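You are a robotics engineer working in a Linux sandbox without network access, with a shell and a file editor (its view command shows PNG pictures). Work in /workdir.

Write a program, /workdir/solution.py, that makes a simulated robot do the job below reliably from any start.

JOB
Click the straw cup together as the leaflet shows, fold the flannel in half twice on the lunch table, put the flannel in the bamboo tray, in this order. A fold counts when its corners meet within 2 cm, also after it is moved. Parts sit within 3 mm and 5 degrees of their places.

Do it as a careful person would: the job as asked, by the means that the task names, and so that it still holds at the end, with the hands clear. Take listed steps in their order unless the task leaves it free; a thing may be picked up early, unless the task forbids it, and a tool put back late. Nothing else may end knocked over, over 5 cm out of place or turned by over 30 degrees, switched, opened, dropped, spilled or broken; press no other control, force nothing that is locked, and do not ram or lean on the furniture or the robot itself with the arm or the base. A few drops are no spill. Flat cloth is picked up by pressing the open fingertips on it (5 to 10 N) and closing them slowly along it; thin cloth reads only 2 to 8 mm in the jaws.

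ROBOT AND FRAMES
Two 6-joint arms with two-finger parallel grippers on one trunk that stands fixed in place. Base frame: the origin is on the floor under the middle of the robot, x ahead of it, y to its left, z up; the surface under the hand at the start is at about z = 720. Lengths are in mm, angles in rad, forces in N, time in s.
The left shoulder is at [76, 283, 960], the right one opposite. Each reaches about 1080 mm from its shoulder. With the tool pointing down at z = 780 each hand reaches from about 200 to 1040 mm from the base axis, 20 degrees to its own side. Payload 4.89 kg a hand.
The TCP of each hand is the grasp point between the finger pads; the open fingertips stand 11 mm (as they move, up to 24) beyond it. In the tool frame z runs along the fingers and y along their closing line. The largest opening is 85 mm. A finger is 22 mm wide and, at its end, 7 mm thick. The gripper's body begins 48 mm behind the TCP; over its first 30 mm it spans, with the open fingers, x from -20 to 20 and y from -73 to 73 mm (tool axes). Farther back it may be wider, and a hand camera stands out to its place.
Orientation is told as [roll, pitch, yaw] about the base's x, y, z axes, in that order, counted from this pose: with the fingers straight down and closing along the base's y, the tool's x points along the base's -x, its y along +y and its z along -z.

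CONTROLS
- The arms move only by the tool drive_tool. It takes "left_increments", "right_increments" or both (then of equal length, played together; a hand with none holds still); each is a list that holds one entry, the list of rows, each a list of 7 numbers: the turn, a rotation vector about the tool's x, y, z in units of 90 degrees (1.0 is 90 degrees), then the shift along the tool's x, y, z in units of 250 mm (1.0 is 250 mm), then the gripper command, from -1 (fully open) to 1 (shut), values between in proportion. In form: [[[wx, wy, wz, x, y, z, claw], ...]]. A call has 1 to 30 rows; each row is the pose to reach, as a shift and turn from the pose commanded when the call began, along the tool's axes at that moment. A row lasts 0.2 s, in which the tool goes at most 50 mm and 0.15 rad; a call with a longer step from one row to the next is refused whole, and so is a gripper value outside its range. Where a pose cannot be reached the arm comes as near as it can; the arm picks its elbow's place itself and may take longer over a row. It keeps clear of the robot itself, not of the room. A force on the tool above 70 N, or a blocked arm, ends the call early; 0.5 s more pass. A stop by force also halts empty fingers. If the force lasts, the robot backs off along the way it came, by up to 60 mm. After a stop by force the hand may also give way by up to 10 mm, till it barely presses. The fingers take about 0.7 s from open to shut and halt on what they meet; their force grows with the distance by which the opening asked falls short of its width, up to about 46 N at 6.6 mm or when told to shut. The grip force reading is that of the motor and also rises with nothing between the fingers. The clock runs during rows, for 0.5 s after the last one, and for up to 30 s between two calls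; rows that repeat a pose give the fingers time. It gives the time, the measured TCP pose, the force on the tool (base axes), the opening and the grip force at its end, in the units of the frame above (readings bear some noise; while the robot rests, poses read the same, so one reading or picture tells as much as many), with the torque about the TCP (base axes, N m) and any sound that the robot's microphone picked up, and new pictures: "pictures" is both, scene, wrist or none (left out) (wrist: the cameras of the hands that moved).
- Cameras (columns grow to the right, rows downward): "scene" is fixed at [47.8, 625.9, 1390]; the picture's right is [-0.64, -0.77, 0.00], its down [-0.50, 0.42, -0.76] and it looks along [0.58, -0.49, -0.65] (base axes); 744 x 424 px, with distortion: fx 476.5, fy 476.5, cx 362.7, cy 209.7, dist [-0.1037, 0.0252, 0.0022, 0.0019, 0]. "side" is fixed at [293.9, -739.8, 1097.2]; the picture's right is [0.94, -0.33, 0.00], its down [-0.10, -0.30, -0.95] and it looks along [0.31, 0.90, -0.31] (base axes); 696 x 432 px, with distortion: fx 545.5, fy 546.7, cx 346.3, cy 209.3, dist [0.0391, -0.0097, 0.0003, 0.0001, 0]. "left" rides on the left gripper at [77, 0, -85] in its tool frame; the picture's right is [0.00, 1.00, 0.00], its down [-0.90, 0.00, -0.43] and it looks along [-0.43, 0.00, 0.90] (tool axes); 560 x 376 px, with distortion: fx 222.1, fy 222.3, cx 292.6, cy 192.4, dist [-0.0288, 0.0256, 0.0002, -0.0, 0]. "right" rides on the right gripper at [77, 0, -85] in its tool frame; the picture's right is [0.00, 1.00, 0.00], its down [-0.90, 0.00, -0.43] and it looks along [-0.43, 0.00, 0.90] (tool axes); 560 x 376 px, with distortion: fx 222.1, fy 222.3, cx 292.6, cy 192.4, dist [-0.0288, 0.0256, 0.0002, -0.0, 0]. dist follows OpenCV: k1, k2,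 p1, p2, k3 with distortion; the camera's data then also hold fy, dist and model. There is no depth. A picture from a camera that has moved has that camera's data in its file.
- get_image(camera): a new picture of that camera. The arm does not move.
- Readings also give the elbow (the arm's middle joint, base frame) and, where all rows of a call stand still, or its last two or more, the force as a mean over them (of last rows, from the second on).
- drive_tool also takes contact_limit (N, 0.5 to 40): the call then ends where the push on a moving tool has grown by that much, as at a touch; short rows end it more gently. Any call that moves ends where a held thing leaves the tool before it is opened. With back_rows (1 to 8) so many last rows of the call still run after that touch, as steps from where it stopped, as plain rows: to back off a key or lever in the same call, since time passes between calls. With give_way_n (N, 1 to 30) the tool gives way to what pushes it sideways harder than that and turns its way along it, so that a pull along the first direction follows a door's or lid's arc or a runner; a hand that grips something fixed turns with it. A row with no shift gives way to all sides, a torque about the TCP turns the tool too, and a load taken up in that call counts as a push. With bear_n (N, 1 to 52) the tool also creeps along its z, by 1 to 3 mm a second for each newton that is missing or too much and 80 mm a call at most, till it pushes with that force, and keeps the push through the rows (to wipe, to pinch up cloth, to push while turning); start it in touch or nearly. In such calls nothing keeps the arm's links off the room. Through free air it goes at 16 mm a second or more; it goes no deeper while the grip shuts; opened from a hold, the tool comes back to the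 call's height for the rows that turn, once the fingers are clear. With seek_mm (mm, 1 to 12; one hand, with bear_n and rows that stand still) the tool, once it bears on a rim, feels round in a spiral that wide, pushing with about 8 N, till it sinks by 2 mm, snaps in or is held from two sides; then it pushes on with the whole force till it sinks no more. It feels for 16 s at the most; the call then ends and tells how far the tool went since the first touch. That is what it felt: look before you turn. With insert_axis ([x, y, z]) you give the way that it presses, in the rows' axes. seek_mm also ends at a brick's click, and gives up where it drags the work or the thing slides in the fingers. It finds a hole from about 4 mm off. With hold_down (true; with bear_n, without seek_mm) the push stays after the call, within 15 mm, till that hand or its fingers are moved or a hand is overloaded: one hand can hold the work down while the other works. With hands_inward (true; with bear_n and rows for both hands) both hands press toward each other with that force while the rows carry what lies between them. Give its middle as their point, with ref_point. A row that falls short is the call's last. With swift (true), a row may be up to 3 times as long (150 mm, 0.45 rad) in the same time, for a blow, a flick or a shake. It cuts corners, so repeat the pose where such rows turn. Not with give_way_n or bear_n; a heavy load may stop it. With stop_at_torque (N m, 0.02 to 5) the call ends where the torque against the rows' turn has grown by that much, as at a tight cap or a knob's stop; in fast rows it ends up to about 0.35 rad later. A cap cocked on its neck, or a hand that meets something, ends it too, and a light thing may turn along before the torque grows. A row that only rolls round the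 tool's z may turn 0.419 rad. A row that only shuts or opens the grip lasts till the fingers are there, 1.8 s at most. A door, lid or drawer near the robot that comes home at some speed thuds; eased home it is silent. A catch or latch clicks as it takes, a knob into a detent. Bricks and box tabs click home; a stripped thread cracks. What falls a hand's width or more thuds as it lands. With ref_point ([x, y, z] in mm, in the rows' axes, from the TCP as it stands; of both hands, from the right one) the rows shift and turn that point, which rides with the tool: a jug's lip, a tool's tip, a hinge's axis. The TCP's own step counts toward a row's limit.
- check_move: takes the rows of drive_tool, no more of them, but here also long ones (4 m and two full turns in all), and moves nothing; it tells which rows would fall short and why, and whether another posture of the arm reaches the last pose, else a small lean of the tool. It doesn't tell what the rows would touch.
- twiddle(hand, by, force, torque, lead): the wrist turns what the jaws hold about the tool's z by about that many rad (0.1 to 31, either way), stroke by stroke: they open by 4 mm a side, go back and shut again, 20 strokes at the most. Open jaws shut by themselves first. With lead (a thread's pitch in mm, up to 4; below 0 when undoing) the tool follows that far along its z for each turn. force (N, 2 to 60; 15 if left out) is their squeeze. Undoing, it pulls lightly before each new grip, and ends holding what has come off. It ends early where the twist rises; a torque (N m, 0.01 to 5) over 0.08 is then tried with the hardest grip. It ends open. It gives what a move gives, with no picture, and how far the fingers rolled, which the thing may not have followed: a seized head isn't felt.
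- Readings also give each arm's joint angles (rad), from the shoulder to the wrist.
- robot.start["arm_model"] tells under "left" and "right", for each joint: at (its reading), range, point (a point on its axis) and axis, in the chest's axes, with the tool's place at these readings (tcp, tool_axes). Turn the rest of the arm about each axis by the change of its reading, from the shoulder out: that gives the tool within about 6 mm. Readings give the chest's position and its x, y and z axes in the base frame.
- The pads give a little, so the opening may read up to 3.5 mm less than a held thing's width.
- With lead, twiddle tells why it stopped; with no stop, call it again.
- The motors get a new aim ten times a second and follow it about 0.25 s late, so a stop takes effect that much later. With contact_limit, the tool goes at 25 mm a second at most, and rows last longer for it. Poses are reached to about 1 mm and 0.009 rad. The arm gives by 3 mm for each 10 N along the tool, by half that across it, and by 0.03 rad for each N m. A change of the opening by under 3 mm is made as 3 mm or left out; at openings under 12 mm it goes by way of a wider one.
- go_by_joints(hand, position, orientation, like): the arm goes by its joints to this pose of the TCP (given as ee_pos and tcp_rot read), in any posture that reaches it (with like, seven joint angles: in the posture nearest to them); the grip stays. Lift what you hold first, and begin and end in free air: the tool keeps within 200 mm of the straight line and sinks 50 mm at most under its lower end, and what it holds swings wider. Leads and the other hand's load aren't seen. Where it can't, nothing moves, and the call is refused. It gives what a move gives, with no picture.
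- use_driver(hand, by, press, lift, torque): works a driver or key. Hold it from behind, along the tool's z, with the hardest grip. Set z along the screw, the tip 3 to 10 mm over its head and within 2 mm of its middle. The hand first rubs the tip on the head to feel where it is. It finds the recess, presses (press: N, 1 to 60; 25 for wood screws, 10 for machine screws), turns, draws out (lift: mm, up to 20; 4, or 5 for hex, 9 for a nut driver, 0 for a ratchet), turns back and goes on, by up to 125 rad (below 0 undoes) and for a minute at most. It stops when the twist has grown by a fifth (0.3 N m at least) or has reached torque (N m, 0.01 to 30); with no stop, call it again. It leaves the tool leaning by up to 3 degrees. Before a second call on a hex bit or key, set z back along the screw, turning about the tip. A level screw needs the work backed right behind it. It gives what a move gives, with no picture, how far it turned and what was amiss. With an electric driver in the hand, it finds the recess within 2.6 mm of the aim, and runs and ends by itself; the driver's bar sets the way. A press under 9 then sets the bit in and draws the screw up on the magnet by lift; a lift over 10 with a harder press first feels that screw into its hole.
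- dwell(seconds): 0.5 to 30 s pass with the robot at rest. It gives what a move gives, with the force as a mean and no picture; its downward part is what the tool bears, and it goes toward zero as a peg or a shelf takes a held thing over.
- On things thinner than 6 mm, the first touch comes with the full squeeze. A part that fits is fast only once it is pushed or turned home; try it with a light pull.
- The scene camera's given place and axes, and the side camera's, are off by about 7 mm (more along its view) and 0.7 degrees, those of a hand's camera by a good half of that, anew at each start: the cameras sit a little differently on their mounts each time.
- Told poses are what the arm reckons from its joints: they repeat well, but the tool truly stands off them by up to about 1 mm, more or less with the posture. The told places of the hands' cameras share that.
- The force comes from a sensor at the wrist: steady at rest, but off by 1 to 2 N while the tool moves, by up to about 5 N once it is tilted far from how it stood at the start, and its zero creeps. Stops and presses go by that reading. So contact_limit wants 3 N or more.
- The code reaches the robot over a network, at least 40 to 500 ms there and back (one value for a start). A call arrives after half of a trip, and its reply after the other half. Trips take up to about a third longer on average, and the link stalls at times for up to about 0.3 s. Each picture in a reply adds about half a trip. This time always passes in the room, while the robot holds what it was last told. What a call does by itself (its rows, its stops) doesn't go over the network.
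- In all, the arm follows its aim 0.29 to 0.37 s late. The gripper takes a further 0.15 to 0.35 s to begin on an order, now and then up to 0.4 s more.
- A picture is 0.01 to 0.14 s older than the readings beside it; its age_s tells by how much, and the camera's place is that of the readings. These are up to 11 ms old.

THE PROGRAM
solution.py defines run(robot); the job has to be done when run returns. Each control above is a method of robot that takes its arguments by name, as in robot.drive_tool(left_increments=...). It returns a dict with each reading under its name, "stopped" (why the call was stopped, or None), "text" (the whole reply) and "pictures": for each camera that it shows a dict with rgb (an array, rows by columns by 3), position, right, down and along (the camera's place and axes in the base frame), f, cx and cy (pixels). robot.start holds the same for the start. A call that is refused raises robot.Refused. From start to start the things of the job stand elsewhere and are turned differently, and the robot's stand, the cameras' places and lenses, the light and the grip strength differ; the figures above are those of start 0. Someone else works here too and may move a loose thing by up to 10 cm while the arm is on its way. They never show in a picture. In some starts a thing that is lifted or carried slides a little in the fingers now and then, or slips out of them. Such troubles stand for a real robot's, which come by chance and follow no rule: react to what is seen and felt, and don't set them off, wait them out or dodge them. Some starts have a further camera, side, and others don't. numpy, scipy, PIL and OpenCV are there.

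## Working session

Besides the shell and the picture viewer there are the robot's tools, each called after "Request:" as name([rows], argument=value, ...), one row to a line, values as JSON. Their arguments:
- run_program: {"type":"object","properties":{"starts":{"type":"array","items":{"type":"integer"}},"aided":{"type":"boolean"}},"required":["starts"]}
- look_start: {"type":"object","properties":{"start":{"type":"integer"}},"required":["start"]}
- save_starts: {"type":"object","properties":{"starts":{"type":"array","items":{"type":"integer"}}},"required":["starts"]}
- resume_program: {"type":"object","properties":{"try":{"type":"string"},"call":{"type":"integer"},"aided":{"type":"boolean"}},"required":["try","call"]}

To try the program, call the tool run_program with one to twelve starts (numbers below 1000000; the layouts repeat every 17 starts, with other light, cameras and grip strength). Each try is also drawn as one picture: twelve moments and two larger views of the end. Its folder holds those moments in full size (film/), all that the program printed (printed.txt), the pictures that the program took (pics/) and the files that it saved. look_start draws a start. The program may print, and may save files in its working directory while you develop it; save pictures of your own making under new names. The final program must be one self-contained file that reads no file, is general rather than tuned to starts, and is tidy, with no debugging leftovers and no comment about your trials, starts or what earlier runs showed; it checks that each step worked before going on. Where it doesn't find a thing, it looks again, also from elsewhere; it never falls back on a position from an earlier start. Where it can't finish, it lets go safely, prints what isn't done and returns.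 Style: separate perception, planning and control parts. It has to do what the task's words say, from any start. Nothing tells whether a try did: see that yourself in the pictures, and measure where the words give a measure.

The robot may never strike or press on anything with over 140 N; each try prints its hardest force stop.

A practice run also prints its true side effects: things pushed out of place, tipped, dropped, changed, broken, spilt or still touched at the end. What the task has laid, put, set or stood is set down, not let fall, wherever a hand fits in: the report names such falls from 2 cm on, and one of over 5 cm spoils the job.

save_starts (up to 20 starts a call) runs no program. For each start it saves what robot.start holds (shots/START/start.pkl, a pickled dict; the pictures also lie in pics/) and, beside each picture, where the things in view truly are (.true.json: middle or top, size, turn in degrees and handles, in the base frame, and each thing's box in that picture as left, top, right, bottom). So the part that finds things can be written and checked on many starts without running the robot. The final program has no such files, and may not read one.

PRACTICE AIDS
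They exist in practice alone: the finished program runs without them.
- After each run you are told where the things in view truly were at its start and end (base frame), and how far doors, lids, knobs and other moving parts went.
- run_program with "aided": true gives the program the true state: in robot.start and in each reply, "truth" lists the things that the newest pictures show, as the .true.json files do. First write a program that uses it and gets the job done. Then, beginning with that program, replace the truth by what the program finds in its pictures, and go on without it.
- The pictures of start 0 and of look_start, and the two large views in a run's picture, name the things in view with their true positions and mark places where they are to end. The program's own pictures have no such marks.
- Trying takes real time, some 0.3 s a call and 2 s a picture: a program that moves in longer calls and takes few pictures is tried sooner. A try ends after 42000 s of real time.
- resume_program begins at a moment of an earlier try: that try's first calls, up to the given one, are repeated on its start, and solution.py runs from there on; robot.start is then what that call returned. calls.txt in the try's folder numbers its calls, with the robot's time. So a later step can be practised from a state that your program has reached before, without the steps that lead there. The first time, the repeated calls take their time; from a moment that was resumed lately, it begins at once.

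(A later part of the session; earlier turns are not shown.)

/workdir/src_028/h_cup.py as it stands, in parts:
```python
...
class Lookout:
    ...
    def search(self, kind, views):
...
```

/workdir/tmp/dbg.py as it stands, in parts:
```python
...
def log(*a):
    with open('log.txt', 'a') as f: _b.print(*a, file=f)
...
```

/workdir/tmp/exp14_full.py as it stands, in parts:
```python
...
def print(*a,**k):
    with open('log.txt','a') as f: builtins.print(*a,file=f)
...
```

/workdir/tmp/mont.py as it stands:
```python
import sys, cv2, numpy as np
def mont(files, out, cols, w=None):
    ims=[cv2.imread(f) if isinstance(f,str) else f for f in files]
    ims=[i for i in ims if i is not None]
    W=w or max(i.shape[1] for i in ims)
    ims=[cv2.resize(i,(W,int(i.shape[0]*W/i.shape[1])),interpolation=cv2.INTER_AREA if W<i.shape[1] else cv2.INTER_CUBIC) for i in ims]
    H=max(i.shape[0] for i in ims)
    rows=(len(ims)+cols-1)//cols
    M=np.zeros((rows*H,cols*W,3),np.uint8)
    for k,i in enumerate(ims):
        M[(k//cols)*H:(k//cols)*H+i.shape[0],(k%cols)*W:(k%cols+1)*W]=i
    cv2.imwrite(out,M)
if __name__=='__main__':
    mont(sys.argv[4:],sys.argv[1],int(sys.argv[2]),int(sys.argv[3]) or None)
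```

```bash
cd /workdir; cat src/h_cup.py
```

```text
# ---------------------------------------------------------------------------
# The job: the cup
# ---------------------------------------------------------------------------

class Lookout:
    """The right hand's camera keeps the scene up to date."""

    POSTS = ((600, -210, 0, 0), (600, -210, 0, 25), (520, -480, 0, 15), (650, -50, 30, 10), (600, -350, -70, 10))

    def __init__(self, rig, scene):
        self.rig, self.arm, self.scene = rig, rig.right, scene
        self.ruled_out = {}     # by kind: a place where it has just been missed

    def overviews(self):
        """Ever more pictures from high up."""
        views = []
        for x, y, yaw, lean in self.POSTS:
            way = Way(np.array([x, y, 335.0]), leaned(pointing_down(yaw), towards(yaw), lean))
            views.append(self.arm.look(*self.arm.over_to(way)))
            yield views

    def views_around(self, middle, height):
        arm = self.arm
        ways = [camera_above(middle - .18 * height * towards(yaw), height, yaw)
                for yaw in heading(middle - arm.base) + np.array([-90, 0, 90])]
        return [arm.look(*arm.over_to(way, height - 85)) for way in ways]

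    def search(self, kind, views):
        scene = self.scene
        if kind is HOLDER and scene.in_cup:
            face = search_seated(scene.cup_face, views, scene.may_hold_a_part)
            return face and Body(HOLDER, at(face.foot, 0), Z)
        missed = self.ruled_out.get(kind)
        return search(kind, views, lambda place: scene.may_hold_a_part(place)
                      and (missed is None or distance(place, missed) > 20), scene.bodies.get(kind))

    def search_widely(self, kind):
        for views in self.overviews():
            body = self.search(kind, views[-1:])
            if body:
                return body
        raise Trouble(f'the {kind.name} is nowhere to be seen')

    def survey(self):
        """Find the table's edge, the parts and the board; then gauge the table's height and the camera."""
        scene = self.scene
        for views in self.overviews():
            if len(views) > 1:
                scene.edge = scene.edge or find_table_edge(views[-1])
            if scene.edge and len(views) > 1:
                found = {kind: scene.bodies.get(kind) or self.search(kind, views[-2:]) for kind in (HOLDER,) + PARTS}
                scene.bodies = {kind: body for kind, body in found.items() if body}
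                if len(scene.bodies) > 3:
                    middle = np.median([body.foot for body in scene.bodies.values()], 0)
                    scene.board = find_rectangle(views, BOARD_SIDES, at(middle, BOARD_THICKNESS), 130)
                if scene.board and len(scene.bodies) == len(found):
                    break
        if not scene.board or HOLDER not in scene.bodies:
            raise Trouble('the holder or the board with the parts is nowhere to be seen')
        self.gauge_table()
        self.gauge_camera()
        scene.edge = find_table_edge(views[1]) or scene.edge

    def gauge_table(self):
        arm, spot = self.arm, assembly_spot(self.scene)
        arm.go(*arm.over_to(Way(at(spot, 50), pointing_down(0), 14)))
        if not arm.touch(at(spot, 0), 4):
            raise Trouble('the table is not where it was seen')
        level = arm.tcp[2] - finger_reach(arm.gap)
        if abs(level) > 2.5:
            self.rig.set_table_level(level)

    def gauge_camera(self):
        """Views from three sides tell how the camera sits on the hand, and just where the parts are."""
        scene = self.scene
        views = self.views_around(np.mean([body.foot for body in scene.bodies.values()], 0), 275)
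        self.note_board(views)
        for _ in range(2):
            seen = [self.search(kind, views) for kind in (HOLDER,) + PARTS]
            guesses = [settled(body, scene.sure_level(body)) for body in seen if body]
            if len(guesses) < 3:
                guesses = [settled(body, scene.sure_level(body)) for body in scene.bodies.values()]
            scene.bodies.update({body.kind: body for body in fit(guesses, views, calibrate=True)})
        scene.handles = handle_heading(scene.bodies[HOLDER], views)
        self.note_board(views)

    def note_board(self, views):
        scene = self.scene
        scene.move_board(find_rectangle(views, BOARD_SIDES, scene.board.centre, 110) or scene.board)
        straw = scene.bodies.get(STRAW)
        if straw and straw.tilt < 20 and STRAW not in scene.in_cup:
            scene.stand = at(straw.point(STAND_TOP - BOARD_THICKNESS), 0)

    def take_stock(self):
        """After things have moved: find the cup, the loose parts and the board anew."""
        scene = self.scene
        views = self.views_around((2 * scene.board.centre + scene.cup) / 3, 330)
        scene.bodies[HOLDER] = self.search(HOLDER, views) or self.search_widely(HOLDER)
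        for kind in PARTS[len(scene.in_cup):]:
            body = self.search(kind, views)
            if body:
                scene.bodies[kind] = body
        scene.handles = handle_heading(scene.bodies[HOLDER], views)
        if scene.in_cup:
            scene.place_cup(scene.cup)
        self.note_board(views)

    def close_views(self, body):
        """From either side of the part, and from where the hand comes down on it."""
        arm, scene = self.arm, self.scene
        grasp, obstacles = plan_grasp(scene, body, arm.base, arm.yaw), scene.obstacles()
        axes = pointing_down(attitude(grasp.axes, heading(body.foot - arm.base))[1])
        places = [body.middle + axes @ offset for offset in ([-45, 42, 0], [-45, -42, 0], [0, 0, 0])]
        level = max([90] + [passing_height(obstacles, a, b, 30) for a, b in zip(places, places[1:])])
        crossing = max(level, passing_height(obstacles, arm.aim.place, places[0], 45))
        return [arm.look(*arm.over_to(Way(at(place, level), axes, max(body.kind.opening, 60)), height))
                for place, height in zip(places, (crossing, level, level))]

    def look_closely(self, kind):
        """Find a loose part from just above it; where it has gone, follow it."""
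        scene = self.scene
        self.ruled_out = {}
        for _ in range(4):
            if kind not in scene.bodies:
                scene.bodies[kind] = self.search_widely(kind)
            body = scene.bodies[kind]
            views = self.close_views(body)
            found = search(kind, views, lambda place: distance(place, body.middle) < 40, body)
            if found and distance(found.middle, body.middle) < 20:
                scene.bodies[kind], = fit([settled(found)], views, (2, 1.2))
                if kind is HOLDER:
                    scene.handles = handle_heading(found, views)
                self.ruled_out = {}
                return scene.bodies[kind]
            if not found and kind is not HOLDER:
                self.ruled_out = {kind: scene.bodies.pop(kind).middle}
            self.take_stock()
        raise Trouble(f'the {kind.name} cannot be found from near by')

    def is_still_there(self, body):
        view = self.arm.look()
        seen, = fit([Guess(body, (3, 3, 0), (1, 1, 1))], [view], (4, 2, 1.2))
        return distance(seen.middle, body.middle) < 3 and agreement(seen, [view]) > .2

    def sight_cup(self, kind, axes_for_cup, below):
        """Find a part of the cup with the camera right above it; gives the picture.

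        The hand or its load reaches so far below the TCP.
        """
        arm, scene = self.arm, self.scene
        lowest = kind.grip_at - 2 if kind is STRAW else kind.hidden
        for _ in range(3):
            axes = axes_for_cup()
            obstacles = scene.obstacles()
            place = scene.cup - axes @ CAMERA_PLACE
            level = max(scene.cup_top + 18 + below, passing_height(obstacles, place, scene.cup, below + 6))
            crossing = max(level, passing_height(obstacles, arm.aim.place, place, below + 6))
            view = arm.look(*arm.over_to(Way(at(place, level), axes), crossing), step=30)
            body, = fit([Guess(scene.bodies[kind], (8, 8, 0), lowest=lowest)], [view], (4, 2, 1.2))
            if agreement(body, [view], lowest) > .22 and distance(body.foot, scene.cup) < 5:
                scene.place_cup(body.foot)
                return view
            scene.place_cup((self.search(HOLDER, [view]) or self.search_widely(HOLDER)).foot)
            scene.handles = handle_heading(scene.bodies[HOLDER], [view])
        raise Trouble(f'the {kind.name} is not to be seen in the cup')

    def check_cup(self, kind):
        self.arm.go(Way(opening=WIDE_OPEN))
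        self.sight_cup(kind, lambda: pointing_down(self.arm.yaw), 24)


class CupJob:
    """The right hand moves the holder off the flannel's strip of table and builds the cup in it."""

    MATE = {LINER: HOLDER, BAND: LINER, LID: LINER, STRAW: LID, MOUTHPIECE: STRAW, COVER: LID}

    def __init__(self, rig, scene, lookout):
        self.rig, self.arm, self.scene, self.lookout = rig, rig.right, scene, lookout

    def reach_for(self, kind):
        """Bring the open fingers round a loose part; gives the part and the grasp."""
        arm, scene = self.arm, self.scene
        for _ in range(3):
            body = self.lookout.look_closely(kind)
            grasp = plan_grasp(scene, body, arm.base, arm.yaw)
            level = max(arm.aim.place[2], grasp.place[2] + 30) + (50 if body.tilt > 5 else 0)
            above = grasp.place + grasp.axes[:, 2] * (level - grasp.place[2]) / grasp.axes[2, 2]
            arm.go(*arm.over_to(grasp._replace(place=above), level), step=30)
            if not arm.touch(grasp.place, 6, step=5) and self.lookout.is_still_there(body):
                return body, grasp
            arm.go(Way(above), step=25)
            self.lookout.take_stock()
        raise Trouble(f'the {kind.name} does not stay where it is seen')

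    def holds(self, kind):
        return abs(self.arm.gap - kind.grip_width) < 3

    def move_holder(self):
        """Carry the empty holder by a handle to the assembly spot."""
        arm, scene = self.arm, self.scene
        for _ in range(3):
            holder, _ = self.reach_for(HOLDER)
            arm.go(Way(opening=0), hold=1, lenient=True)
            self.check_hold(HOLDER)
            spot, obstacles = assembly_spot(scene), scene.obstacles(HOLDER)
            corner = np.array([spot[0], holder.foot[1], 0])
            level = max(passing_height(obstacles, a, b, 0) for a, b in ((holder.foot, corner), (corner, spot)))
            yaws = np.linspace(arm.yaw, nearest_yaw(X, arm.yaw), 5)
            arm.go(by_the_handle(at(holder.foot, level), yaws[0]), *(by_the_handle(at(corner, level), y) for y in yaws),
                   by_the_handle(at(spot, level), yaws[-1]), by_the_handle(at(spot, 12), yaws[-1]), step=30)
            self.check_hold(HOLDER)
            arm.touch(by_the_handle(at(spot, -2), yaws[-1]).place, 4, step=3)
            arm.go(Way(opening=HOLDER.opening), lenient=True)
            scene.bodies[HOLDER], scene.handles = Body(HOLDER, spot, Z), 90.0
            if distance(self.lookout.look_closely(HOLDER).foot, spot) < 60:
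                return
        raise Trouble('the holder cannot be carried aside')

    def lay_aside(self, body, held):
        """Carry a held, lying part to where the holder first stood, and lay it with its top end toward the robot."""
        arm, scene = self.arm, self.scene
        spot, below = scene.free_spot, arm.aim.place[2] - scene.level(body.middle)[0]
        level = passing_height(scene.obstacles(body.kind), body.middle, spot, below + 6, radius=90)
        spin = np.clip(wrap(arm.yaw + 180 - heading(body.axis)), -130, 130) - arm.yaw
        arm.go(arm.risen(level), Way(at(spot, level), turn(Z, spin) @ arm.aim.axes),
               Way(at(spot, below + 14)), step=30)
        arm.touch(at(spot, below - 3), 4, step=3)
        scene.bodies[body.kind] = held.carried(arm.tcp, arm.tool_axes)
        arm.go(Way(opening=min(arm.gap + 20, WIDE_OPEN)), hold=2, lenient=True)

    def pick_up(self, kind):
        """Gives the part in the tool frame, and the grasp."""
        arm = self.arm
        for _ in range(3):
            body, grasp = self.reach_for(kind)
            arm.go(Way(opening=0), hold=1, lenient=True)
            held = body.seen_from(arm.tcp, arm.tool_axes)
            if arm.laden and body.lying and angle_between(grasp.axes[:, 2], -Z) < 1:
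                self.lay_aside(body, held)
            elif self.holds(kind):
                axis = unit(held.axis * [1, 0, 1])
                return Body(kind, held.point(kind.grip_at) * [1, 0, 1] - axis * kind.grip_at, axis), grasp
            else:
                break
        raise Trouble(f'the {kind.name} is not between the fingers')

    def bring_over_cup(self, held):
        """Carry the part to the cup and look at both; gives the part in the tool frame anew."""
        arm, scene, kind = self.arm, self.scene, held.kind
        if angle_between(held.axis, -Z) < 30:
            view = self.lookout.sight_cup(self.MATE[kind], lambda: fitting_attitudes(scene, held, arm.base)[0],
                                          held.foot[2])
        else:
            level = scene.cup_top + 50 + kind.grip_at
            arm.go(arm.risen(level), step=25)
            for axes in fitting_attitudes(scene, held, arm.base):
                ways = [Way(at(scene.cup, z) - axes @ held.foot, axes) for z in (level - kind.grip_at, kind.seat - 8)]
                if arm.can_reach(*ways):
                    break
            else:
                raise Trouble(f'the arm cannot hold the {kind.name} upright over the cup')
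            view = arm.look(ways[0], step=30)
        self.check_hold(kind)
        return fit_in_hand(held, view)

    def check_hold(self, kind):
        if not self.holds(kind):
            raise Trouble(f'the {kind.name} has slipped out of the fingers')

    def upright_over_cup(self, held, z):
        """The pose that holds a part upright with its foot at this height over the cup's middle."""
        axis = self.arm.aim.axes @ held.axis
        axes = turn(np.cross(axis, Z), angle_between(axis, Z)) @ self.arm.aim.axes
        return Way(at(self.scene.cup, z) - axes @ held.foot, axes)

    def aim_straw(self, held):
        """Just above the lid, one picture shows both the straw's tip and the hole."""
        view = self.arm.look(self.upright_over_cup(held, STRAW.entry + 9), step=15)
        lid, = fit([Guess(self.scene.bodies[LID], (2, 2, 0))], [view], (2, 1.2))
        self.scene.place_cup(lid.foot)
        return fit_in_hand(held, view)

    def lower_into_cup(self, held):
        """Tells whether the part went past the rim that it enters."""
        arm, kind = self.arm, held.kind

        def entered():
            return (arm.tcp + arm.tool_axes @ held.foot)[2] < kind.entry - min(.35 * (kind.entry - kind.seat), 7)

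        def sink():
            return arm.touch(at(arm.aim.place, self.upright_over_cup(held, kind.seat - 12).place[2]), 9, step=4)

        hover = self.upright_over_cup(held, self.scene.cup_top + 16)
        arm.go(hover._replace(place=at(hover.place, arm.aim.place[2])), hover, step=25)
        if kind is STRAW:
            held = self.aim_straw(held)
        start = self.upright_over_cup(held, kind.entry + 4)
        if not arm.go(start, step=5, contact_limit=5):
            arm.centre(held.foot, self.scene.cup)
            if kind is STRAW:
                arm.tap_for_hole(start.place[2] - 4)
            elif not sink():
                raise Trouble(f'the {kind.name} met nothing where the cup should be')
        if not entered() and kind is not STRAW:
            arm.feel_for_hole()
        if entered() and arm.force[2] < 4:
            sink()
        self.check_hold(kind)
        return entered()

    def press_from_above(self, kind, done):
        """Push a part that sits loosely in the cup home with the fingertips on its top."""
        arm, scene = self.arm, self.scene
        rim = max(r for r, h in kind.section if h == kind.height)
        gap = 2 * rim - 9 if rim > 20 else 0
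        top = kind.seat + kind.height + finger_reach(gap)
        arm.go(*arm.over_to(Way(at(scene.cup, top + 22), pointing_down(nearest_yaw(towards(scene.handles + 90), 0)), gap),
                            top + 60), hold=1)
        resting = arm.force[2]
        if not arm.touch(at(scene.cup, top - 15), 6):
            raise Trouble(f'the {kind.name} is not on the cup')
        arm.press(CLICK_FORCE if kind.clicks else SEATING_FORCE, resting, done)
        standing_out = arm.tcp[2] - top
        arm.shift(40 * Z)
        if standing_out > 3 and not done():
            raise Trouble(f'the {kind.name} does not go home')

    def insert(self, kind, clicked):
        """Fetch a part and push it into the cup; tells whether that has brought it home."""
        arm, scene = self.arm, self.scene
        if kind not in scene.bodies or scene.bodies[kind].lying:
            self.lookout.check_cup(self.MATE[kind])
        held, grasp = self.pick_up(kind)
        del scene.bodies[kind]
        try:
            for remaining in (2, 1, 0):
                held = self.bring_over_cup(held)
                resting = arm.force[2]
                if self.lower_into_cup(held) or clicked():
                    break
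                arm.shift(25 * Z, step=15)
                if not remaining:
                    raise Trouble(f'the {kind.name} catches on the rim')
        except Trouble:
            if arm.laden:
                self.take_back(kind, grasp)
            raise
        upright = angle_between(held.axis, -Z) < 30
        arm.press(SIDEWAYS_FORCE if not upright else CLICK_FORCE if kind.clicks else SEATING_FORCE, resting, clicked)
        scene.in_cup.append(kind)
        scene.place_cup(scene.cup)
        arm.go(Way(opening=kind.opening), hold=1, lenient=True)
        away = -arm.aim.axes[:, 2] * (kind.height - kind.grip_at + 15 if upright else kind.radius + 25)
        arm.go(Way(arm.aim.place + away), Way(arm.aim.place + away + (0 if upright else 80) * Z), step=20)
        return clicked() or upright and not kind.clicks

    def take_back(self, kind, grasp):
        """After a mishap: bring a part that is still held above its old place, where it can be set down."""
        level = self.scene.cup_top + kind.grip_at + 50
        self.arm.go(*self.arm.over_to(Way(at(grasp.place, level), grasp.axes), level), step=30, lenient=True)

    def add(self, kind):
        clicks = self.rig.clicks

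        def clicked():
            return self.rig.clicks > clicks

        if kind in self.scene.in_cup or not self.insert(kind, clicked):
            self.press_from_above(kind, clicked)

    def clear_the_strip(self):
        persist(self.rig, self.move_holder, 5, self.lookout.take_stock)

    def assemble(self):
        for kind in PARTS:
            persist(self.rig, partial(self.add, kind), 6, self.lookout.take_stock)
        self.lookout.check_cup(COVER)
```

```bash
cd /workdir; cat > tmp/fs6.py <<'E'
import sys,glob,re,numpy as np
for b in sys.argv[1:]:
  for d in sorted(glob.glob(f'/workdir/runs/{b}_start*')):
    L=open(d+'/log.txt').read().split('\n')
    last=None; tray=None; line=None; hist=[]
    for l in L:
        if l.startswith('   CLOTH seen'): last=l; hist.append(l)
        if l.startswith('>> fold_once'): break
    t=[l for l in L if 'TRAY' in l]
    bd=[l for l in L if 'board' in l.lower() or 'Rectangle' in l][:1]
    C=np.array(eval(re.search(r'\[\[.*?\]\]',last)[0]))
    print(d[-12:], C[:,:2].astype(int).tolist(), C.mean(0)[:2], t[:1], bd and bd[0][:150])
E
python3 tmp/fs6.py 029; sed -n 1,60p tmp/quick.py; cat tmp/nocup.py
```

```text
029_start153 [[440, 181], [458, -111], [746, -103], [731, 184]] [593.75  37.75] ['   TRAY [519.0, 421.0, 729.0]']    EDGE 347.0 -403.0 board Rect([598.6, -242.0, 8.0] 177.5) [598.0, -245.0, 742.0] mount [0.0, 0.0, 0.0, 0.0, 0.0, 0.0] table 720.0
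029_start154 [[789, 217], [781, -55], [490, -65], [505, 227]] [641.25  81.  ] ['   TRAY [665.0, 436.0, 729.0]'] []
029_start155 [[396, 152], [405, -141], [694, -143], [689, 145]] [546.     3.25] ['   TRAY [563.0, 322.0, 729.0]'] []
029_start156 [[554, 149], [564, -144], [850, -143], [846, 142]] [703.5   1. ] ['   TRAY [612.0, 354.0, 729.0]'] []
029_start158 [[536, 190], [554, -101], [843, -95], [831, 194]] [691.  47.] ['   TRAY [705.0, 381.0, 729.0]']    EDGE 447.0 -403.0 board Rect([694.0, -242.4, 8.0] 177.5) [696.0, -243.0, 742.0] mount [0.0, 0.0, 0.0, 0.0, 0.0, 0.0] table 720.0
029_start159 [[523, 212], [539, -79], [831, -66], [810, 223]] [675.75  72.5 ] ['   TRAY [651.0, 406.0, 729.0]'] []
029_start164 [[540, 97], [552, -194], [841, -192], [831, 93]] [691. -49.] ['   TRAY [718.0, 350.0, 729.0]'] []
029_start165 [[489, 230], [514, -62], [800, -50], [785, 239]] [647.    89.25] [] []
029_start166 [[443, 179], [458, -112], [745, -94], [735, 193]] [595.25  41.5 ] ['   TRAY [535.0, 386.0, 729.0]'] []
029_start167 [[443, 93], [728, 96], [743, -184], [460, -201]] [593.5 -49. ] ['   TRAY [584.0, 306.0, 729.0]'] []
029_start168 [[508, 199], [512, -94], [799, -101], [802, 185]] [655.25  47.25] ['   TRAY [599.0, 415.0, 729.0]'] []
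029_start169 [[554, 106], [559, -187], [844, -195], [847, 92]] [701. -46.] ['   TRAY [653.0, 338.0, 729.0]'] []

def _quick(s):
    sc = s.scene; t = _truth('lunch'); sc.edge = t['top'][0] - 403
    b = _truth('parts board'); c = at(b['centre'], 8); a = b['yaw'] + 90
    sc.board = Rectangle(c, a, np.array([c + i * 82.5 * towards(a) + j * 115 * towards(a + 90) for i, j in ((1, 1), (-1, 1), (-1, -1), (1, -1))]))
    for k in (HOLDER,) + PARTS:
        t = _truth(_TN[k.name])
        if t: sc.bodies[k] = Body(k, at(t['centre'], t['foot_top_z'][0] - 720), Z)
    sc.handles = _truth('holder')['yaw']
    next(s.overviews())
Lookout.survey = _quick
_obs = FlannelJob.observe
def _obs2(s, arm, *a, **k):
    p = _obs(s, arm, *a, **k)
    if arm is s.right and not arm.camera.mount.any() and p.area > .93 * 292 ** 2:
        e = at(p.corners().mean(0) - np.mean(_truth('flannel')['own_corners'], 0) - [-1.5, .5, 0], 0)
        arm.camera.mount[:3] = -e @ np.column_stack([s.rig.pictures['right'][n] for n in ('right', 'down', 'along')])
        p = s.patch = Patch(p.border - e, True); log('<< observe ', _fmt(p)); _cloth('seen')
    return p
FlannelJob.observe = _obs2
def _shot(s, arms, tag):
    s.rig.drive({a: [Way()] for a in arms}, pictures='wrist'); _cloth(tag)
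def _turn_over(s, folds):
    s.pinch({arm: f.pinch for arm, f in folds.items()}, 11); _shot(s, folds, 'held')
    for arm, fold in folds.items():
        while fold.lean > 10 and not arm.can_reach(*fold.over()[3::2], *fold.out()[-3:]): fold.lean -= 10; log('!! lean: LESS')
    s.rig.drive({arm: f.over() for arm, f in folds.items()}, step=20, pictures='wrist'); _cloth('over')
    s.rig.drive({arm: f.out()[:-3] for arm, f in folds.items()}, step=20, pictures='wrist'); _cloth('opened')
    s.rig.drive({arm: f.out()[-3:] for arm, f in folds.items()}, step=20)
FlannelJob.turn_over = _turn_over

_go = Arm.go
def _go2(s, *ways, **o):
    if o.get('step') == 22:
        for k in range(0, 12, 3):
            r = _go(s, *ways[k:k + 3], pictures='wrist', **o); _cloth('drag'); log('   TRAY', _truth('bamboo')['centre'])
        return r
    return _go(s, *ways, **o)
Arm.go = _go2


CupJob.assemble = lambda s: None
_HOLD = [[649,-45],[673,-20],[623,-55],[764,-62],[733,-114],[703,-32],[713,-18],[690,-163],[749,29],[707,-201],[752,-77],[714,-121],[682,9],[603,-72],[623,-136],[709,-54]]
def _layout():
    c = _truth('holder')['centre'][:2]; d = [distance(c, h) for h in _HOLD]
    return int(np.argmin(d)) if min(d) < 5 else 16
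class _Cap(BaseException): pass
_play3 = Rig._play
def _play4(s, *a, **k):
    if s.readings['time_s'] > _CAP: log('!! CAP'); raise _Cap()
    return _play3(s, *a, **k)
Rig._play = _play4
_CAP = 480
def _MAIN(robot):
    _variant(_layout())
    try: _run(robot)
    except _Cap: pass
```

```bash
cd /workdir; for s in 153 166 159; do echo == $s; grep -n "EDGE\|note_board" runs/029_start$s/log.txt | cut -c1-150; awk '/^<< pinch/{n++} n==2' runs/029_start$s/log.txt | head -14 | cut -c1-230; done; sed -n 1,80p tmp/dbg.py
```

```text
== 153
23:   EDGE 347.0 -403.0 board Rect([598.6, -242.0, 8.0] 177.5) [598.0, -245.0, 742.0] mount [0.0, 0.0, 0.0, 0.0, 0.0, 0.0] table 720.0
<< pinch  3.55
   138.8 l n13 [502.0, 168.5, 350.0] > [503.3, 168.9, 350.3] y-70 l0 F[0.2, 0.5, -0.4] g2.3/40.4  
   138.8 r n13 [502.0, -21.5, 350.0] > [501.9, -21.0, 349.4] y70 l0 F[0.3, 0.6, -0.6] g3.9/37.8  
   142.5 l n24 [502.0, 238.5, 350.0] > [503.7, 205.8, 349.4] y-70 l0 F[0.0, -2.0, -0.2] g2.3/40.1 3 stopped in row 15 (left hand): the force on the tool changed by as much as  
   142.5 r n24 [502.0, -91.5, 350.0] > [502.1, -58.4, 350.0] y70 l0 F[0.1, 2.2, 0.2] g3.9/38.0 3 stopped in row 15 (left hand): the force on the tool changed by as much as  
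   149.4 l n30 [675.0, 194.8, 34.0] > [675.0, 197.1, 34.9] y-45 l0 F[0.2, 0.8, 1.3] g2.3/40.3  
   149.4 r n30 [675.0, -47.4, 34.0] > [674.9, -48.3, 34.0] y45 l0 F[0.2, 0.0, 0.7] g3.9/37.4  
   152.4 l n11 [717.4, 239.5, 124.9] > [717.1, 239.4, 124.3] y-45 l1 F[0.4, -0.2, 0.0] g23.7/0.2  
   152.4 r n11 [717.4, -89.8, 124.0] > [717.7, -90.4, 124.3] y45 l0 F[0.2, 0.0, 0.2] g23.9/0.1  
>> observe right [592.0, 61.5, 0.0]
   155.2 l n10 [547.0, 381.5, 250.0] > [546.5, 381.4, 249.1] y-0 l0 F[0.3, 0.5, 0.8] g85.1/0.0  
   158.0 r n10 [656.4, 61.5, 325.1] > [655.6, 61.2, 325.3] y0 l8 F[-0.3, -0.2, 0.3] g84.9/0.1 wrist  
<< find_flannel . Patch(whole True area 0.998 c [594.0, 39.0] hd 1.8 sides [290.0, 292.0, 293.0, 295.0] rag 8 corners [[436.0, 179.0], [456.0, -110.0], [748.0, -104.0], [731.0, 188.0]])
<< observe  Patch(whole True area 0.998 c [594.0, 39.0] hd 1.8 sides [290.0, 292.0, 293.0, 295.0] rag 8 corners [[436.0, 179.0], [456.0, -110.0], [748.0, -104.0], [731.0, 188.0]])
== 166
<< pinch  3.85
   129.8 l n11 [502.0, 112.0, 350.0] > [502.4, 113.2, 349.9] y-70 l0 F[-0.1, -0.8, -1.2] g5.5/38.0  
   129.8 r n11 [502.0, -78.0, 350.0] > [503.1, -76.3, 349.4] y70 l0 F[0.1, -0.1, -0.9] g4.7/7.4  
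   132.7 l n24 [502.0, 182.0, 350.0] > [503.1, 135.1, 350.5] y-70 l0 F[-0.9, -1.6, -0.6] g5.5/37.8 3 stopped in row 10 (left hand): the force on the tool changed by as much as  
   132.7 r n24 [502.0, -148.0, 350.0] > [502.8, -98.2, 350.1] y70 l0 F[-0.2, 0.2, -0.5] g4.7/7.3 3 stopped in row 10 (left hand): the force on the tool changed by as much as  
   139.8 l n30 [675.0, 124.1, 34.0] > [674.6, 125.4, 34.2] y-45 l0 F[-0.2, -1.0, 0.6] g5.5/37.4  
   139.8 r n30 [675.0, -87.2, 34.0] > [675.9, -86.9, 34.5] y45 l0 F[0.5, 0.2, 0.9] g4.7/7.7  
   143.1 l n11 [717.4, 166.5, 124.0] > [717.1, 167.6, 123.4] y-45 l0 F[-0.9, -0.7, 0.0] g23.8/0.0  
   143.1 r n11 [717.4, -129.6, 124.0] > [718.1, -129.4, 124.2] y45 l0 F[-0.5, -0.5, -0.7] g24.2/0.0  
>> observe right [592.0, 5.0, 0.0]
   146.3 l n10 [547.0, 325.0, 250.0] > [546.5, 325.5, 250.4] y0 l0 F[-1.0, -1.4, -0.3] g85.0/0.0  
   149.4 r n10 [656.4, 5.0, 325.1] > [655.8, 5.5, 325.1] y-0 l8 F[0.3, -0.6, -0.6] g85.0/0.0 wrist  
<< find_flannel . Patch(whole True area 1.019 c [593.0, 40.0] hd 3.5 sides [293.0, 297.0, 294.0, 298.0] rag 10 corners [[436.0, 177.0], [452.0, -116.0], [749.0, -98.0], [734.0, 196.0]])
<< observe  Patch(whole True area 1.019 c [593.0, 40.0] hd 3.5 sides [293.0, 297.0, 294.0, 298.0] rag 10 corners [[436.0, 177.0], [452.0, -116.0], [749.0, -98.0], [734.0, 196.0]])
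== 159
<< pinch  4.75
   122.0 l n12 [602.0, 165.0, 350.0] > [601.7, 166.3, 349.9] y-70 l0 F[-0.8, -0.1, 0.1] g3.3/45.4  
   122.0 r n12 [602.0, -25.0, 350.0] > [602.9, -24.5, 349.8] y70 l0 F[-0.5, -0.2, -0.7] g3.7/45.8  
   125.1 l n24 [602.0, 235.0, 350.0] > [601.7, 190.6, 349.8] y-70 l0 F[-0.5, -1.7, 0.0] g3.3/46.0 3 stopped in row 11 (right hand): the force on the tool changed by as much as 
   125.1 r n24 [602.0, -95.0, 350.0] > [602.8, -48.9, 349.7] y69 l0 F[0.1, 0.7, -1.0] g3.7/46.7 3 stopped in row 11 (right hand): the force on the tool changed by as much as 
   132.5 l n30 [775.0, 179.6, 34.0] > [775.1, 179.8, 34.6] y-45 l0 F[0.5, 0.7, 1.4] g3.3/46.0  
   132.5 r n30 [775.0, -37.9, 34.0] > [774.8, -37.9, 34.0] y45 l0 F[0.2, -0.5, 0.3] g3.3/45.9  
   135.7 l n11 [817.4, 222.0, 124.0] > [817.2, 223.3, 123.7] y-45 l0 F[-0.3, 0.1, 0.1] g24.1/0.0  
   135.7 r n11 [817.4, -80.3, 124.0] > [816.8, -80.4, 123.1] y45 l0 F[0.7, -0.2, -1.0] g24.4/0.0  
>> observe right [692.0, 58.0, 0.0]
   138.7 l n10 [647.0, 378.0, 250.0] > [647.0, 378.2, 249.8] y-0 l0 F[-0.3, -0.1, 0.3] g85.1/0.2  
   141.7 r n10 [730.0, 38.0, 330.8] > [729.8, 38.0, 330.0] y0 l5 F[0.0, 0.3, -1.3] g85.1/0.1 wrist  
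<< find_flannel . Patch(whole True area 0.999 c [677.0, 66.0] hd 2.6 sides [291.0, 295.0, 296.0, 288.0] rag 9 corners [[523.0, 208.0], [538.0, -82.0], [832.0, -77.0], [811.0, 218.0]])
<< observe  Patch(whole True area 0.999 c [677.0, 66.0] hd 2.6 sides [291.0, 295.0, 296.0, 288.0] rag 9 corners [[523.0, 208.0], [538.0, -82.0], [832.0, -77.0], [811.0, 218.0]])


# ======== debugging tail ========
import time as _time, builtins as _b, traceback as _tb
np.set_printoptions(precision=1, suppress=True, linewidth=250)
_T = {}; _T0 = _time.time(); _RIG = []
_TN = dict(holder='holder', liner='liner', band='band', lid='lid', straw='blue', mouthpiece='mouth', cover='green')
def log(*a):
    with open('log.txt', 'a') as f: _b.print(*a, file=f)
def _truth(n):
    return next((t for k, t in _T.items() if n in k), None)
def _l(v, d=1): return np.round(np.asarray(v, float), d).tolist()
def _fmt(x):
    if isinstance(x, Kind): return x.name
    if isinstance(x, Body):
        t = _truth(_TN[x.kind.name]); s = f'{x.kind.name} mid {_l(x.middle)} ax {_l(x.axis, 3)}'
        if t and np.linalg.norm(x.foot) > 250:
            s += f" ERR {_l(x.point(36 if x.kind is HOLDER else x.kind.height / 2) - np.array(t['centre']) + 720 * Z)} tilt {x.tilt:.0f}/{t['tilt']}"
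        return s
    if isinstance(x, Way): return f'Way({_l(x.place)} yaw {attitude(x.axes, 0)[1]:.0f} lean {angle_between(-Z, x.axes[:, 2]):.0f})'
    if isinstance(x, Patch): return f'Patch(whole {x.whole} area {x.area / 292 ** 2:.3f} c {_l(x.centre[:2], 0)} hd {x.heading:.1f} sides {_l(x.sides(), 0)} rag {x.raggedness():.0f} corners {_l(x.corners()[:, :2], 0)})'
    if isinstance(x, Rectangle): return f'Rect({_l(x.centre)} {x.heading})'
    if isinstance(x, Tip): return f'Tip({_l(x.place[:2], 0)} {heading(x.inward):.0f} f{x.fault:.0f})'
    if isinstance(x, (tuple, list)): return '(' + ', '.join(_fmt(y) for y in x) + ')'
    if isinstance(x, np.ndarray): return str(_l(x))
    if isinstance(x, float): return f'{x:.2f}'
    if isinstance(x, Arm): return x.side
    if isinstance(x, (int, bool, str, type(None), np.bool_)): return str(x)
    return '.'
def _cloth(tag):
    t = _truth('flannel')
    if t:
        C = np.array(t['own_corners']); log(f'   CLOTH {tag}', _l(C - 720 * Z, 0), 'open', t['lies_open'], 'top', t['top_z'] - 720, 'c', t['centre'][:2], 'max', round(max(distance(a, b) for a in C for b in C)))
def _trace(owner, name, after=None):
    f = owner[name] if isinstance(owner, dict) else getattr(owner, name)
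    def g(*a, **k):
        if not isinstance(owner, dict): log(f'>> {name}', *(_fmt(x) for x in a[1:]))
        try: r = f(*a, **k)
        except Trouble as e:
            log(f'!! {name}: {e}'); raise
        if r is not None or isinstance(owner, dict): log(f'<< {name}', _fmt(a[0]) if isinstance(owner, dict) else '', _fmt(r))
        if after: after(a, r)
        return r
    if isinstance(owner, dict): owner[name] = g
    else: setattr(owner, name, g)
_play = Rig._play
def _play2(s, poses, lenient, **o):
    r = _play(s, poses, lenient, **o); R = s.readings
    for t in R.get('truth', []): _T[t['name']] = t
    extra = ' | '.join(l for l in R['text'].split('\n') if not any(k in l.split(':')[0] for k in ('time_s', 'ee_pos', 'tcp_rot', 'contact_force', 'mean force', 'ft_torque', 'finger_gap', 'grip_force', 'joint angles', 'elbow', 'joints allow', 'chest', 'stops so far', 'stopped')))
    for a, w in poses.items():
        log(f"   {R['time_s']} {a.side[0]} n{len(w)} {_l(w[-1].place)} > {_l(a.tcp)} y{a.yaw:.0f} l{angle_between(-Z, a.tool_axes[:, 2]):.0f} F{_l(a.force)} g{a.gap}/{R[a.side + '_grip_force']}", *o.values(), str(r or '')[:75], extra)
    return r
Rig._play = _play2
def _parts(a, r):
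    for n, k in _TN.items():
        t = _truth(k)
        if t: log('   TRUE', n, _l(np.array(t['centre']) - 720 * Z, 0), t['yaw'], t['tilt'], _l(np.array(t['foot_top_z']) - 720, 0))
def _one(a, r):
    k = a[1].kind if isinstance(a[1], Body) else a[1]; arm = a[0].arm
    if isinstance(r, Body): log('   HELD', _fmt(r.carried(arm.tcp, arm.tool_axes)))
    else: log('   SEEN', _fmt(a[0].scene.bodies[k]))
def _surveyed(a, r):
    s = a[0].scene; t = _truth('lunch'); log('   EDGE', s.edge, t and s.edge - t['top'][0], 'board', _fmt(s.board), _truth('board') and _truth('board')['centre'], 'mount', _l(a[0].arm.camera.mount * [1, 1, 1, 57, 57, 57], 2), 'table', a[0].rig.table_height)
    for b in s.bodies.values(): log('   SEEN', _fmt(b))
_ag = agreement
def _ag2(b, views, lowest=None):
    import sys
    r = _ag(b, views, lowest)
    if sys._getframe(1).f_code.co_name in ('sight_cup', 'is_still_there'): log(f'   AGREE {r:.2f}', _fmt(b))
    return r
agreement = _ag2
for _n in ('search', 'search_seated', 'find_flannel', 'find_rectangle'): _trace(globals(), _n)
_trace(Lookout, 'survey', _surveyed); _trace(Lookout, 'take_stock', _surveyed); _trace(CupJob, 'bring_over_cup', _one); _trace(CupJob, 'assemble', _parts); _trace(Lookout, 'sight_cup', _one); _trace(CupJob, 'aim_straw', _one)
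for _n in ('look_closely', 'search_widely'): _trace(Lookout, _n)
for _n in ('reach_for', 'move_holder', 'pick_up', 'lower_into_cup', 'press_from_above', 'add', 'take_back', 'lay_aside'): _trace(CupJob, _n)
for _n in ('let_go', 'feel_for_hole', 'tap_for_hole', 'press'): _trace(Arm, _n)
_trace(FlannelJob, 'observe', lambda a, r: _cloth('seen'))
for _n in ('corners_to_lift', 'spread', 'fold_once', 'fold_again', 'put_in_tray', 'feel_heights', 'pinch'): _trace(FlannelJob, _n)
_trace(FlannelJob, 'find_tray', lambda a, r: log('   TRUE tray', _truth('bamboo') and (_truth('bamboo')['centre'], _truth('bamboo')['yaw'] % 90)))
```

```bash
cd /workdir; for s in 154 167; do ls runs/029_start$s/pics/*.png | sed 's/.*\///' | tr '\n' ' '; echo; grep -n "CLOTH\|corners_to_lift\|!!" runs/029_start$s/log.txt | cut -c1-200 | head -24; done
```

```text
000_left.png 000_right.png 000_scene.png 000_side.png 002_right.png 003_right.png 005_right.png 006_right.png 010_right.png 017_right.png 019_right.png 020_right.png 023_left.png 030_left.png 031_left.png 064_right.png 067_left.png 097_right.png 113_left.png 113_right.png 114_left.png 114_right.png 116_left.png 116_right.png 120_right.png 131_left.png 132_left.png 134_left.png 137_right.png 140_left.png 151_left.png 152_left.png 153_left.png 154_left.png 157_left.png 158_left.png 
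33:   CLOTH seen [[549.0, 207.0, 3.0], [632.0, 133.0, 3.0], [821.0, 226.0, 3.0], [611.0, 301.0, 5.0]] open 0.38 top 55.0 c [645.0, 195.0] max 273
34:>> corners_to_lift
45:   CLOTH seen [[497.0, 105.0, 3.0], [506.0, 6.0, 3.0], [723.0, -11.0, 3.0], [589.0, 168.0, 5.0]] open 0.39 top 50.0 c [568.0, 43.0] max 254
46:<< corners_to_lift  (Tip([712.0, -10.0] 145 f14), Tip([580.0, 164.0] -96 f14))
85:   CLOTH seen [[531.0, 181.0, 3.0], [532.0, -112.0, 4.0], [820.0, -84.0, 3.0], [819.0, 133.0, 7.0]] open 0.89 top 37.0 c [669.0, 25.0] max 392
86:!! spread: the flannel does not lie flat
95:   CLOTH seen [[531.0, 181.0, 3.0], [532.0, -112.0, 4.0], [820.0, -84.0, 3.0], [819.0, 133.0, 7.0]] open 0.89 top 37.0 c [669.0, 25.0] max 392
96:>> corners_to_lift
97:<< corners_to_lift  (Tip([527.0, -112.0] 50 f10), Tip([528.0, 178.0] -56 f9))
136:   CLOTH seen [[789.0, 217.0, 20.0], [781.0, -55.0, 17.0], [490.0, -65.0, 5.0], [505.0, 227.0, 3.0]] open 0.99 top 20.0 c [640.0, 79.0] max 411
138:   CLOTH seen [[789.0, 217.0, 20.0], [781.0, -55.0, 17.0], [490.0, -65.0, 5.0], [505.0, 227.0, 3.0]] open 0.99 top 20.0 c [640.0, 79.0] max 411
164:   CLOTH held [[767.0, 200.0, 38.0], [763.0, -37.0, 40.0], [492.0, -63.0, 5.0], [511.0, 230.0, 3.0]] open 0.96 top 40.0 c [643.0, 79.0] max 381
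167:   CLOTH over [[531.0, 197.0, 43.0], [514.0, -12.0, 44.0], [492.0, -63.0, 5.0], [511.0, 229.0, 3.0]] open 0.5 top 44.0 c [566.0, 82.0] max 293
170:   CLOTH opened [[502.0, 221.0, 12.0], [490.0, -31.0, 11.0], [491.0, -57.0, 5.0], [511.0, 230.0, 3.0]] open 0.51 top 35.0 c [566.0, 83.0] max 288
178:   CLOTH seen [[499.0, 224.0, 6.0], [486.0, -34.0, 9.0], [491.0, -59.0, 5.0], [510.0, 230.0, 3.0]] open 0.51 top 34.0 c [566.0, 83.0] max 290
194:   CLOTH held [[499.0, 223.0, 6.0], [506.0, -3.0, 61.0], [511.0, -38.0, 28.0], [510.0, 230.0, 3.0]] open 0.45 top 61.0 c [566.0, 87.0] max 268
196:   CLOTH over [[499.0, 224.0, 7.0], [515.0, 182.0, 70.0], [510.0, 152.0, 29.0], [510.0, 230.0, 3.0]] open 0.26 top 70.0 c [568.0, 154.0] max 78
198:   CLOTH opened [[495.0, 221.0, 8.0], [506.0, 239.0, 19.0], [506.0, 221.0, 22.0], [506.0, 226.0, 3.0]] open 0.26 top 39.0 c [568.0, 160.0] max 21
205:   CLOTH seen [[495.0, 222.0, 8.0], [503.0, 240.0, 11.0], [502.0, 221.0, 20.0], [506.0, 226.0, 3.0]] open 0.27 top 39.0 c [568.0, 160.0] max 20
227:   CLOTH drag [[533.0, 264.0, 73.0], [553.0, 268.0, 73.0], [538.0, 258.0, 113.0], [547.0, 269.0, 63.0]] open 0.19 top 113.0 c [551.0, 240.0] max 20
230:   CLOTH drag [[559.0, 338.0, 73.0], [580.0, 333.0, 73.0], [561.0, 325.0, 116.0], [575.0, 336.0, 63.0]] open 0.19 top 116.0 c [564.0, 307.0] max 22
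233:   CLOTH drag [[608.0, 404.0, 73.0], [625.0, 391.0, 73.0], [601.0, 389.0, 116.0], [622.0, 395.0, 63.0]] open 0.2 top 116.0 c [594.0, 370.0] max 24
236:   CLOTH drag [[663.0, 468.0, 36.0], [678.0, 453.0, 36.0], [653.0, 453.0, 78.0], [675.0, 458.0, 26.0]] open 0.21 top 78.0 c [643.0, 430.0] max 25
248:   CLOTH seen [[698.0, 511.0, 9.0], [715.0, 510.0, 17.0], [696.0, 513.0, 26.0], [703.0, 500.0, 8.0]] open 0.28 top 41.0 c [646.0, 434.0] max 19
000_left.png 000_right.png 000_scene.png 000_side.png 002_right.png 003_right.png 005_right.png 006_right.png 010_right.png 018_right.png 020_right.png 021_right.png 024_left.png 031_left.png 032_left.png 039_left.png 072_right.png 075_left.png 081_left.png 110_right.png 125_left.png 125_right.png 126_left.png 126_right.png 127_left.png 127_right.png 131_right.png 143_left.png 144_left.png 145_left.png 149_right.png 151_left.png 163_left.png 164_left.png 165_left.png 166_left.png 168_left.png 169_left.png 
34:   CLOTH seen [[500.0, 107.0, 3.0], [582.0, 33.0, 3.0], [770.0, 128.0, 3.0], [566.0, 199.0, 4.0]] open 0.36 top 55.0 c [596.0, 94.0] max 271
35:>> corners_to_lift
46:   CLOTH seen [[448.0, 21.0, 3.0], [460.0, -84.0, 3.0], [658.0, -154.0, 3.0], [566.0, 54.0, 5.0]] open 0.38 top 52.0 c [515.0, -53.0] max 273
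55:   CLOTH seen [[479.0, 69.0, 3.0], [466.0, -29.0, 3.0], [636.0, -175.0, 3.0], [614.0, 54.0, 5.0]] open 0.4 top 44.0 c [530.0, -25.0] max 290
56:<< corners_to_lift  (Tip([656.0, -97.0] -160 f26), Tip([415.0, 35.0] -12 f20))
95:   CLOTH seen [[717.0, 64.0, 3.0], [486.0, -22.0, 4.0], [707.0, -212.0, 3.0], [723.0, -59.0, 3.0]] open 0.61 top 30.0 c [662.0, -14.0] max 291
96:!! spread: the flannel does not lie flat
105:   CLOTH seen [[717.0, 64.0, 3.0], [486.0, -22.0, 4.0], [707.0, -212.0, 3.0], [723.0, -59.0, 3.0]] open 0.61 top 30.0 c [662.0, -14.0] max 291
106:>> corners_to_lift
115:   CLOTH seen [[643.0, -37.0, 3.0], [427.0, 44.0, 4.0], [479.0, -248.0, 3.0], [569.0, -138.0, 3.0]] open 0.6 top 32.0 c [560.0, -65.0] max 297
116:<< corners_to_lift  (Tip([482.0, -249.0] 62 f23), Tip([427.0, 38.0] -38 f11))
155:   CLOTH seen [[443.0, 93.0, 3.0], [728.0, 96.0, 3.0], [743.0, -184.0, 16.0], [460.0, -201.0, 3.0]] open 0.99 top 16.0 c [593.0, -50.0] max 408
157:   CLOTH seen [[443.0, 93.0, 3.0], [728.0, 96.0, 3.0], [743.0, -184.0, 16.0], [460.0, -201.0, 3.0]] open 0.99 top 16.0 c [593.0, -50.0] max 408
183:   CLOTH held [[443.0, 93.0, 3.0], [707.0, 75.0, 17.0], [727.0, -165.0, 31.0], [460.0, -201.0, 3.0]] open 0.97 top 31.0 c [593.0, -50.0] max 384
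186:   CLOTH over [[443.0, 93.0, 3.0], [467.0, 65.0, 22.0], [480.0, -149.0, 35.0], [460.0, -201.0, 3.0]] open 0.52 top 35.0 c [519.0, -50.0] max 294
189:   CLOTH opened [[444.0, 93.0, 3.0], [444.0, 85.0, 22.0], [474.0, -152.0, 28.0], [448.0, -201.0, 3.0]] open 0.52 top 28.0 c [515.0, -50.0] max 294
197:   CLOTH seen [[444.0, 93.0, 3.0], [443.0, 86.0, 19.0], [452.0, -192.0, 10.0], [448.0, -201.0, 3.0]] open 0.52 top 23.0 c [515.0, -51.0] max 294
213:   CLOTH held [[444.0, 92.0, 3.0], [442.0, 84.0, 19.0], [457.0, -160.0, 44.0], [461.0, -179.0, 21.0]] open 0.46 top 44.0 c [514.0, -49.0] max 272
215:   CLOTH over [[443.0, 90.0, 3.0], [442.0, 82.0, 19.0], [447.0, 32.0, 48.0], [448.0, 19.0, 26.0]] open 0.25 top 56.0 c [511.0, 20.0] max 71
217:   CLOTH opened [[444.0, 86.0, 3.0], [439.0, 82.0, 12.0], [445.0, 97.0, 18.0], [441.0, 82.0, 32.0]] open 0.27 top 45.0 c [513.0, 24.0] max 16
224:   CLOTH seen [[444.0, 87.0, 3.0], [439.0, 83.0, 10.0], [445.0, 97.0, 17.0], [439.0, 84.0, 28.0]] open 0.27 top 46.0 c [513.0, 24.0] max 15
246:   CLOTH drag [[491.0, 147.0, 61.0], [494.0, 118.0, 74.0], [504.0, 126.0, 78.0], [493.0, 113.0, 91.0]] open 0.18 top 109.0 c [508.0, 107.0] max 34
249:   CLOTH drag [[533.0, 217.0, 60.0], [534.0, 188.0, 74.0], [545.0, 195.0, 78.0], [532.0, 183.0, 92.0]] open 0.18 top 109.0 c [543.0, 171.0] max 34
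252:   CLOTH drag [[571.0, 284.0, 59.0], [569.0, 256.0, 73.0], [581.0, 261.0, 78.0], [566.0, 250.0, 92.0]] open 0.19 top 109.0 c [578.0, 235.0] max 34
```

```bash
cd /workdir; for s in 166 156 159; do ls runs/029_start$s/pics/*.png | sed 's/.*\///' | tail -18 | tr '\n' ' '; echo; done
```

```text
081_left.png 081_right.png 082_left.png 082_right.png 083_left.png 083_right.png 087_right.png 100_left.png 102_left.png 103_left.png 107_right.png 109_left.png 121_left.png 122_left.png 124_left.png 125_left.png 127_left.png 128_left.png 
084_left.png 084_right.png 085_left.png 085_right.png 087_left.png 087_right.png 091_right.png 103_left.png 104_left.png 105_left.png 109_right.png 112_left.png 123_left.png 124_left.png 126_left.png 127_left.png 129_left.png 130_left.png 
082_left.png 082_right.png 083_left.png 083_right.png 085_left.png 085_right.png 089_right.png 101_left.png 102_left.png 103_left.png 107_right.png 110_left.png 121_left.png 122_left.png 124_left.png 125_left.png 127_left.png 128_left.png 
```

```bash
cd /workdir; R=runs/029_start; python3 tmp/mont.py tmp/m.png 3 520 ${R}166/pics/081_left.png ${R}166/pics/082_left.png ${R}166/pics/083_left.png ${R}167/pics/125_right.png ${R}167/pics/126_right.png ${R}167/pics/127_right.png ${R}159/pics/101_left.png ${R}159/pics/102_left.png ${R}159/pics/103_left.png ${R}159/pics/107_right.png ${R}156/pics/105_left.png ${R}156/pics/109_right.png
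```

```text
(no output)
```

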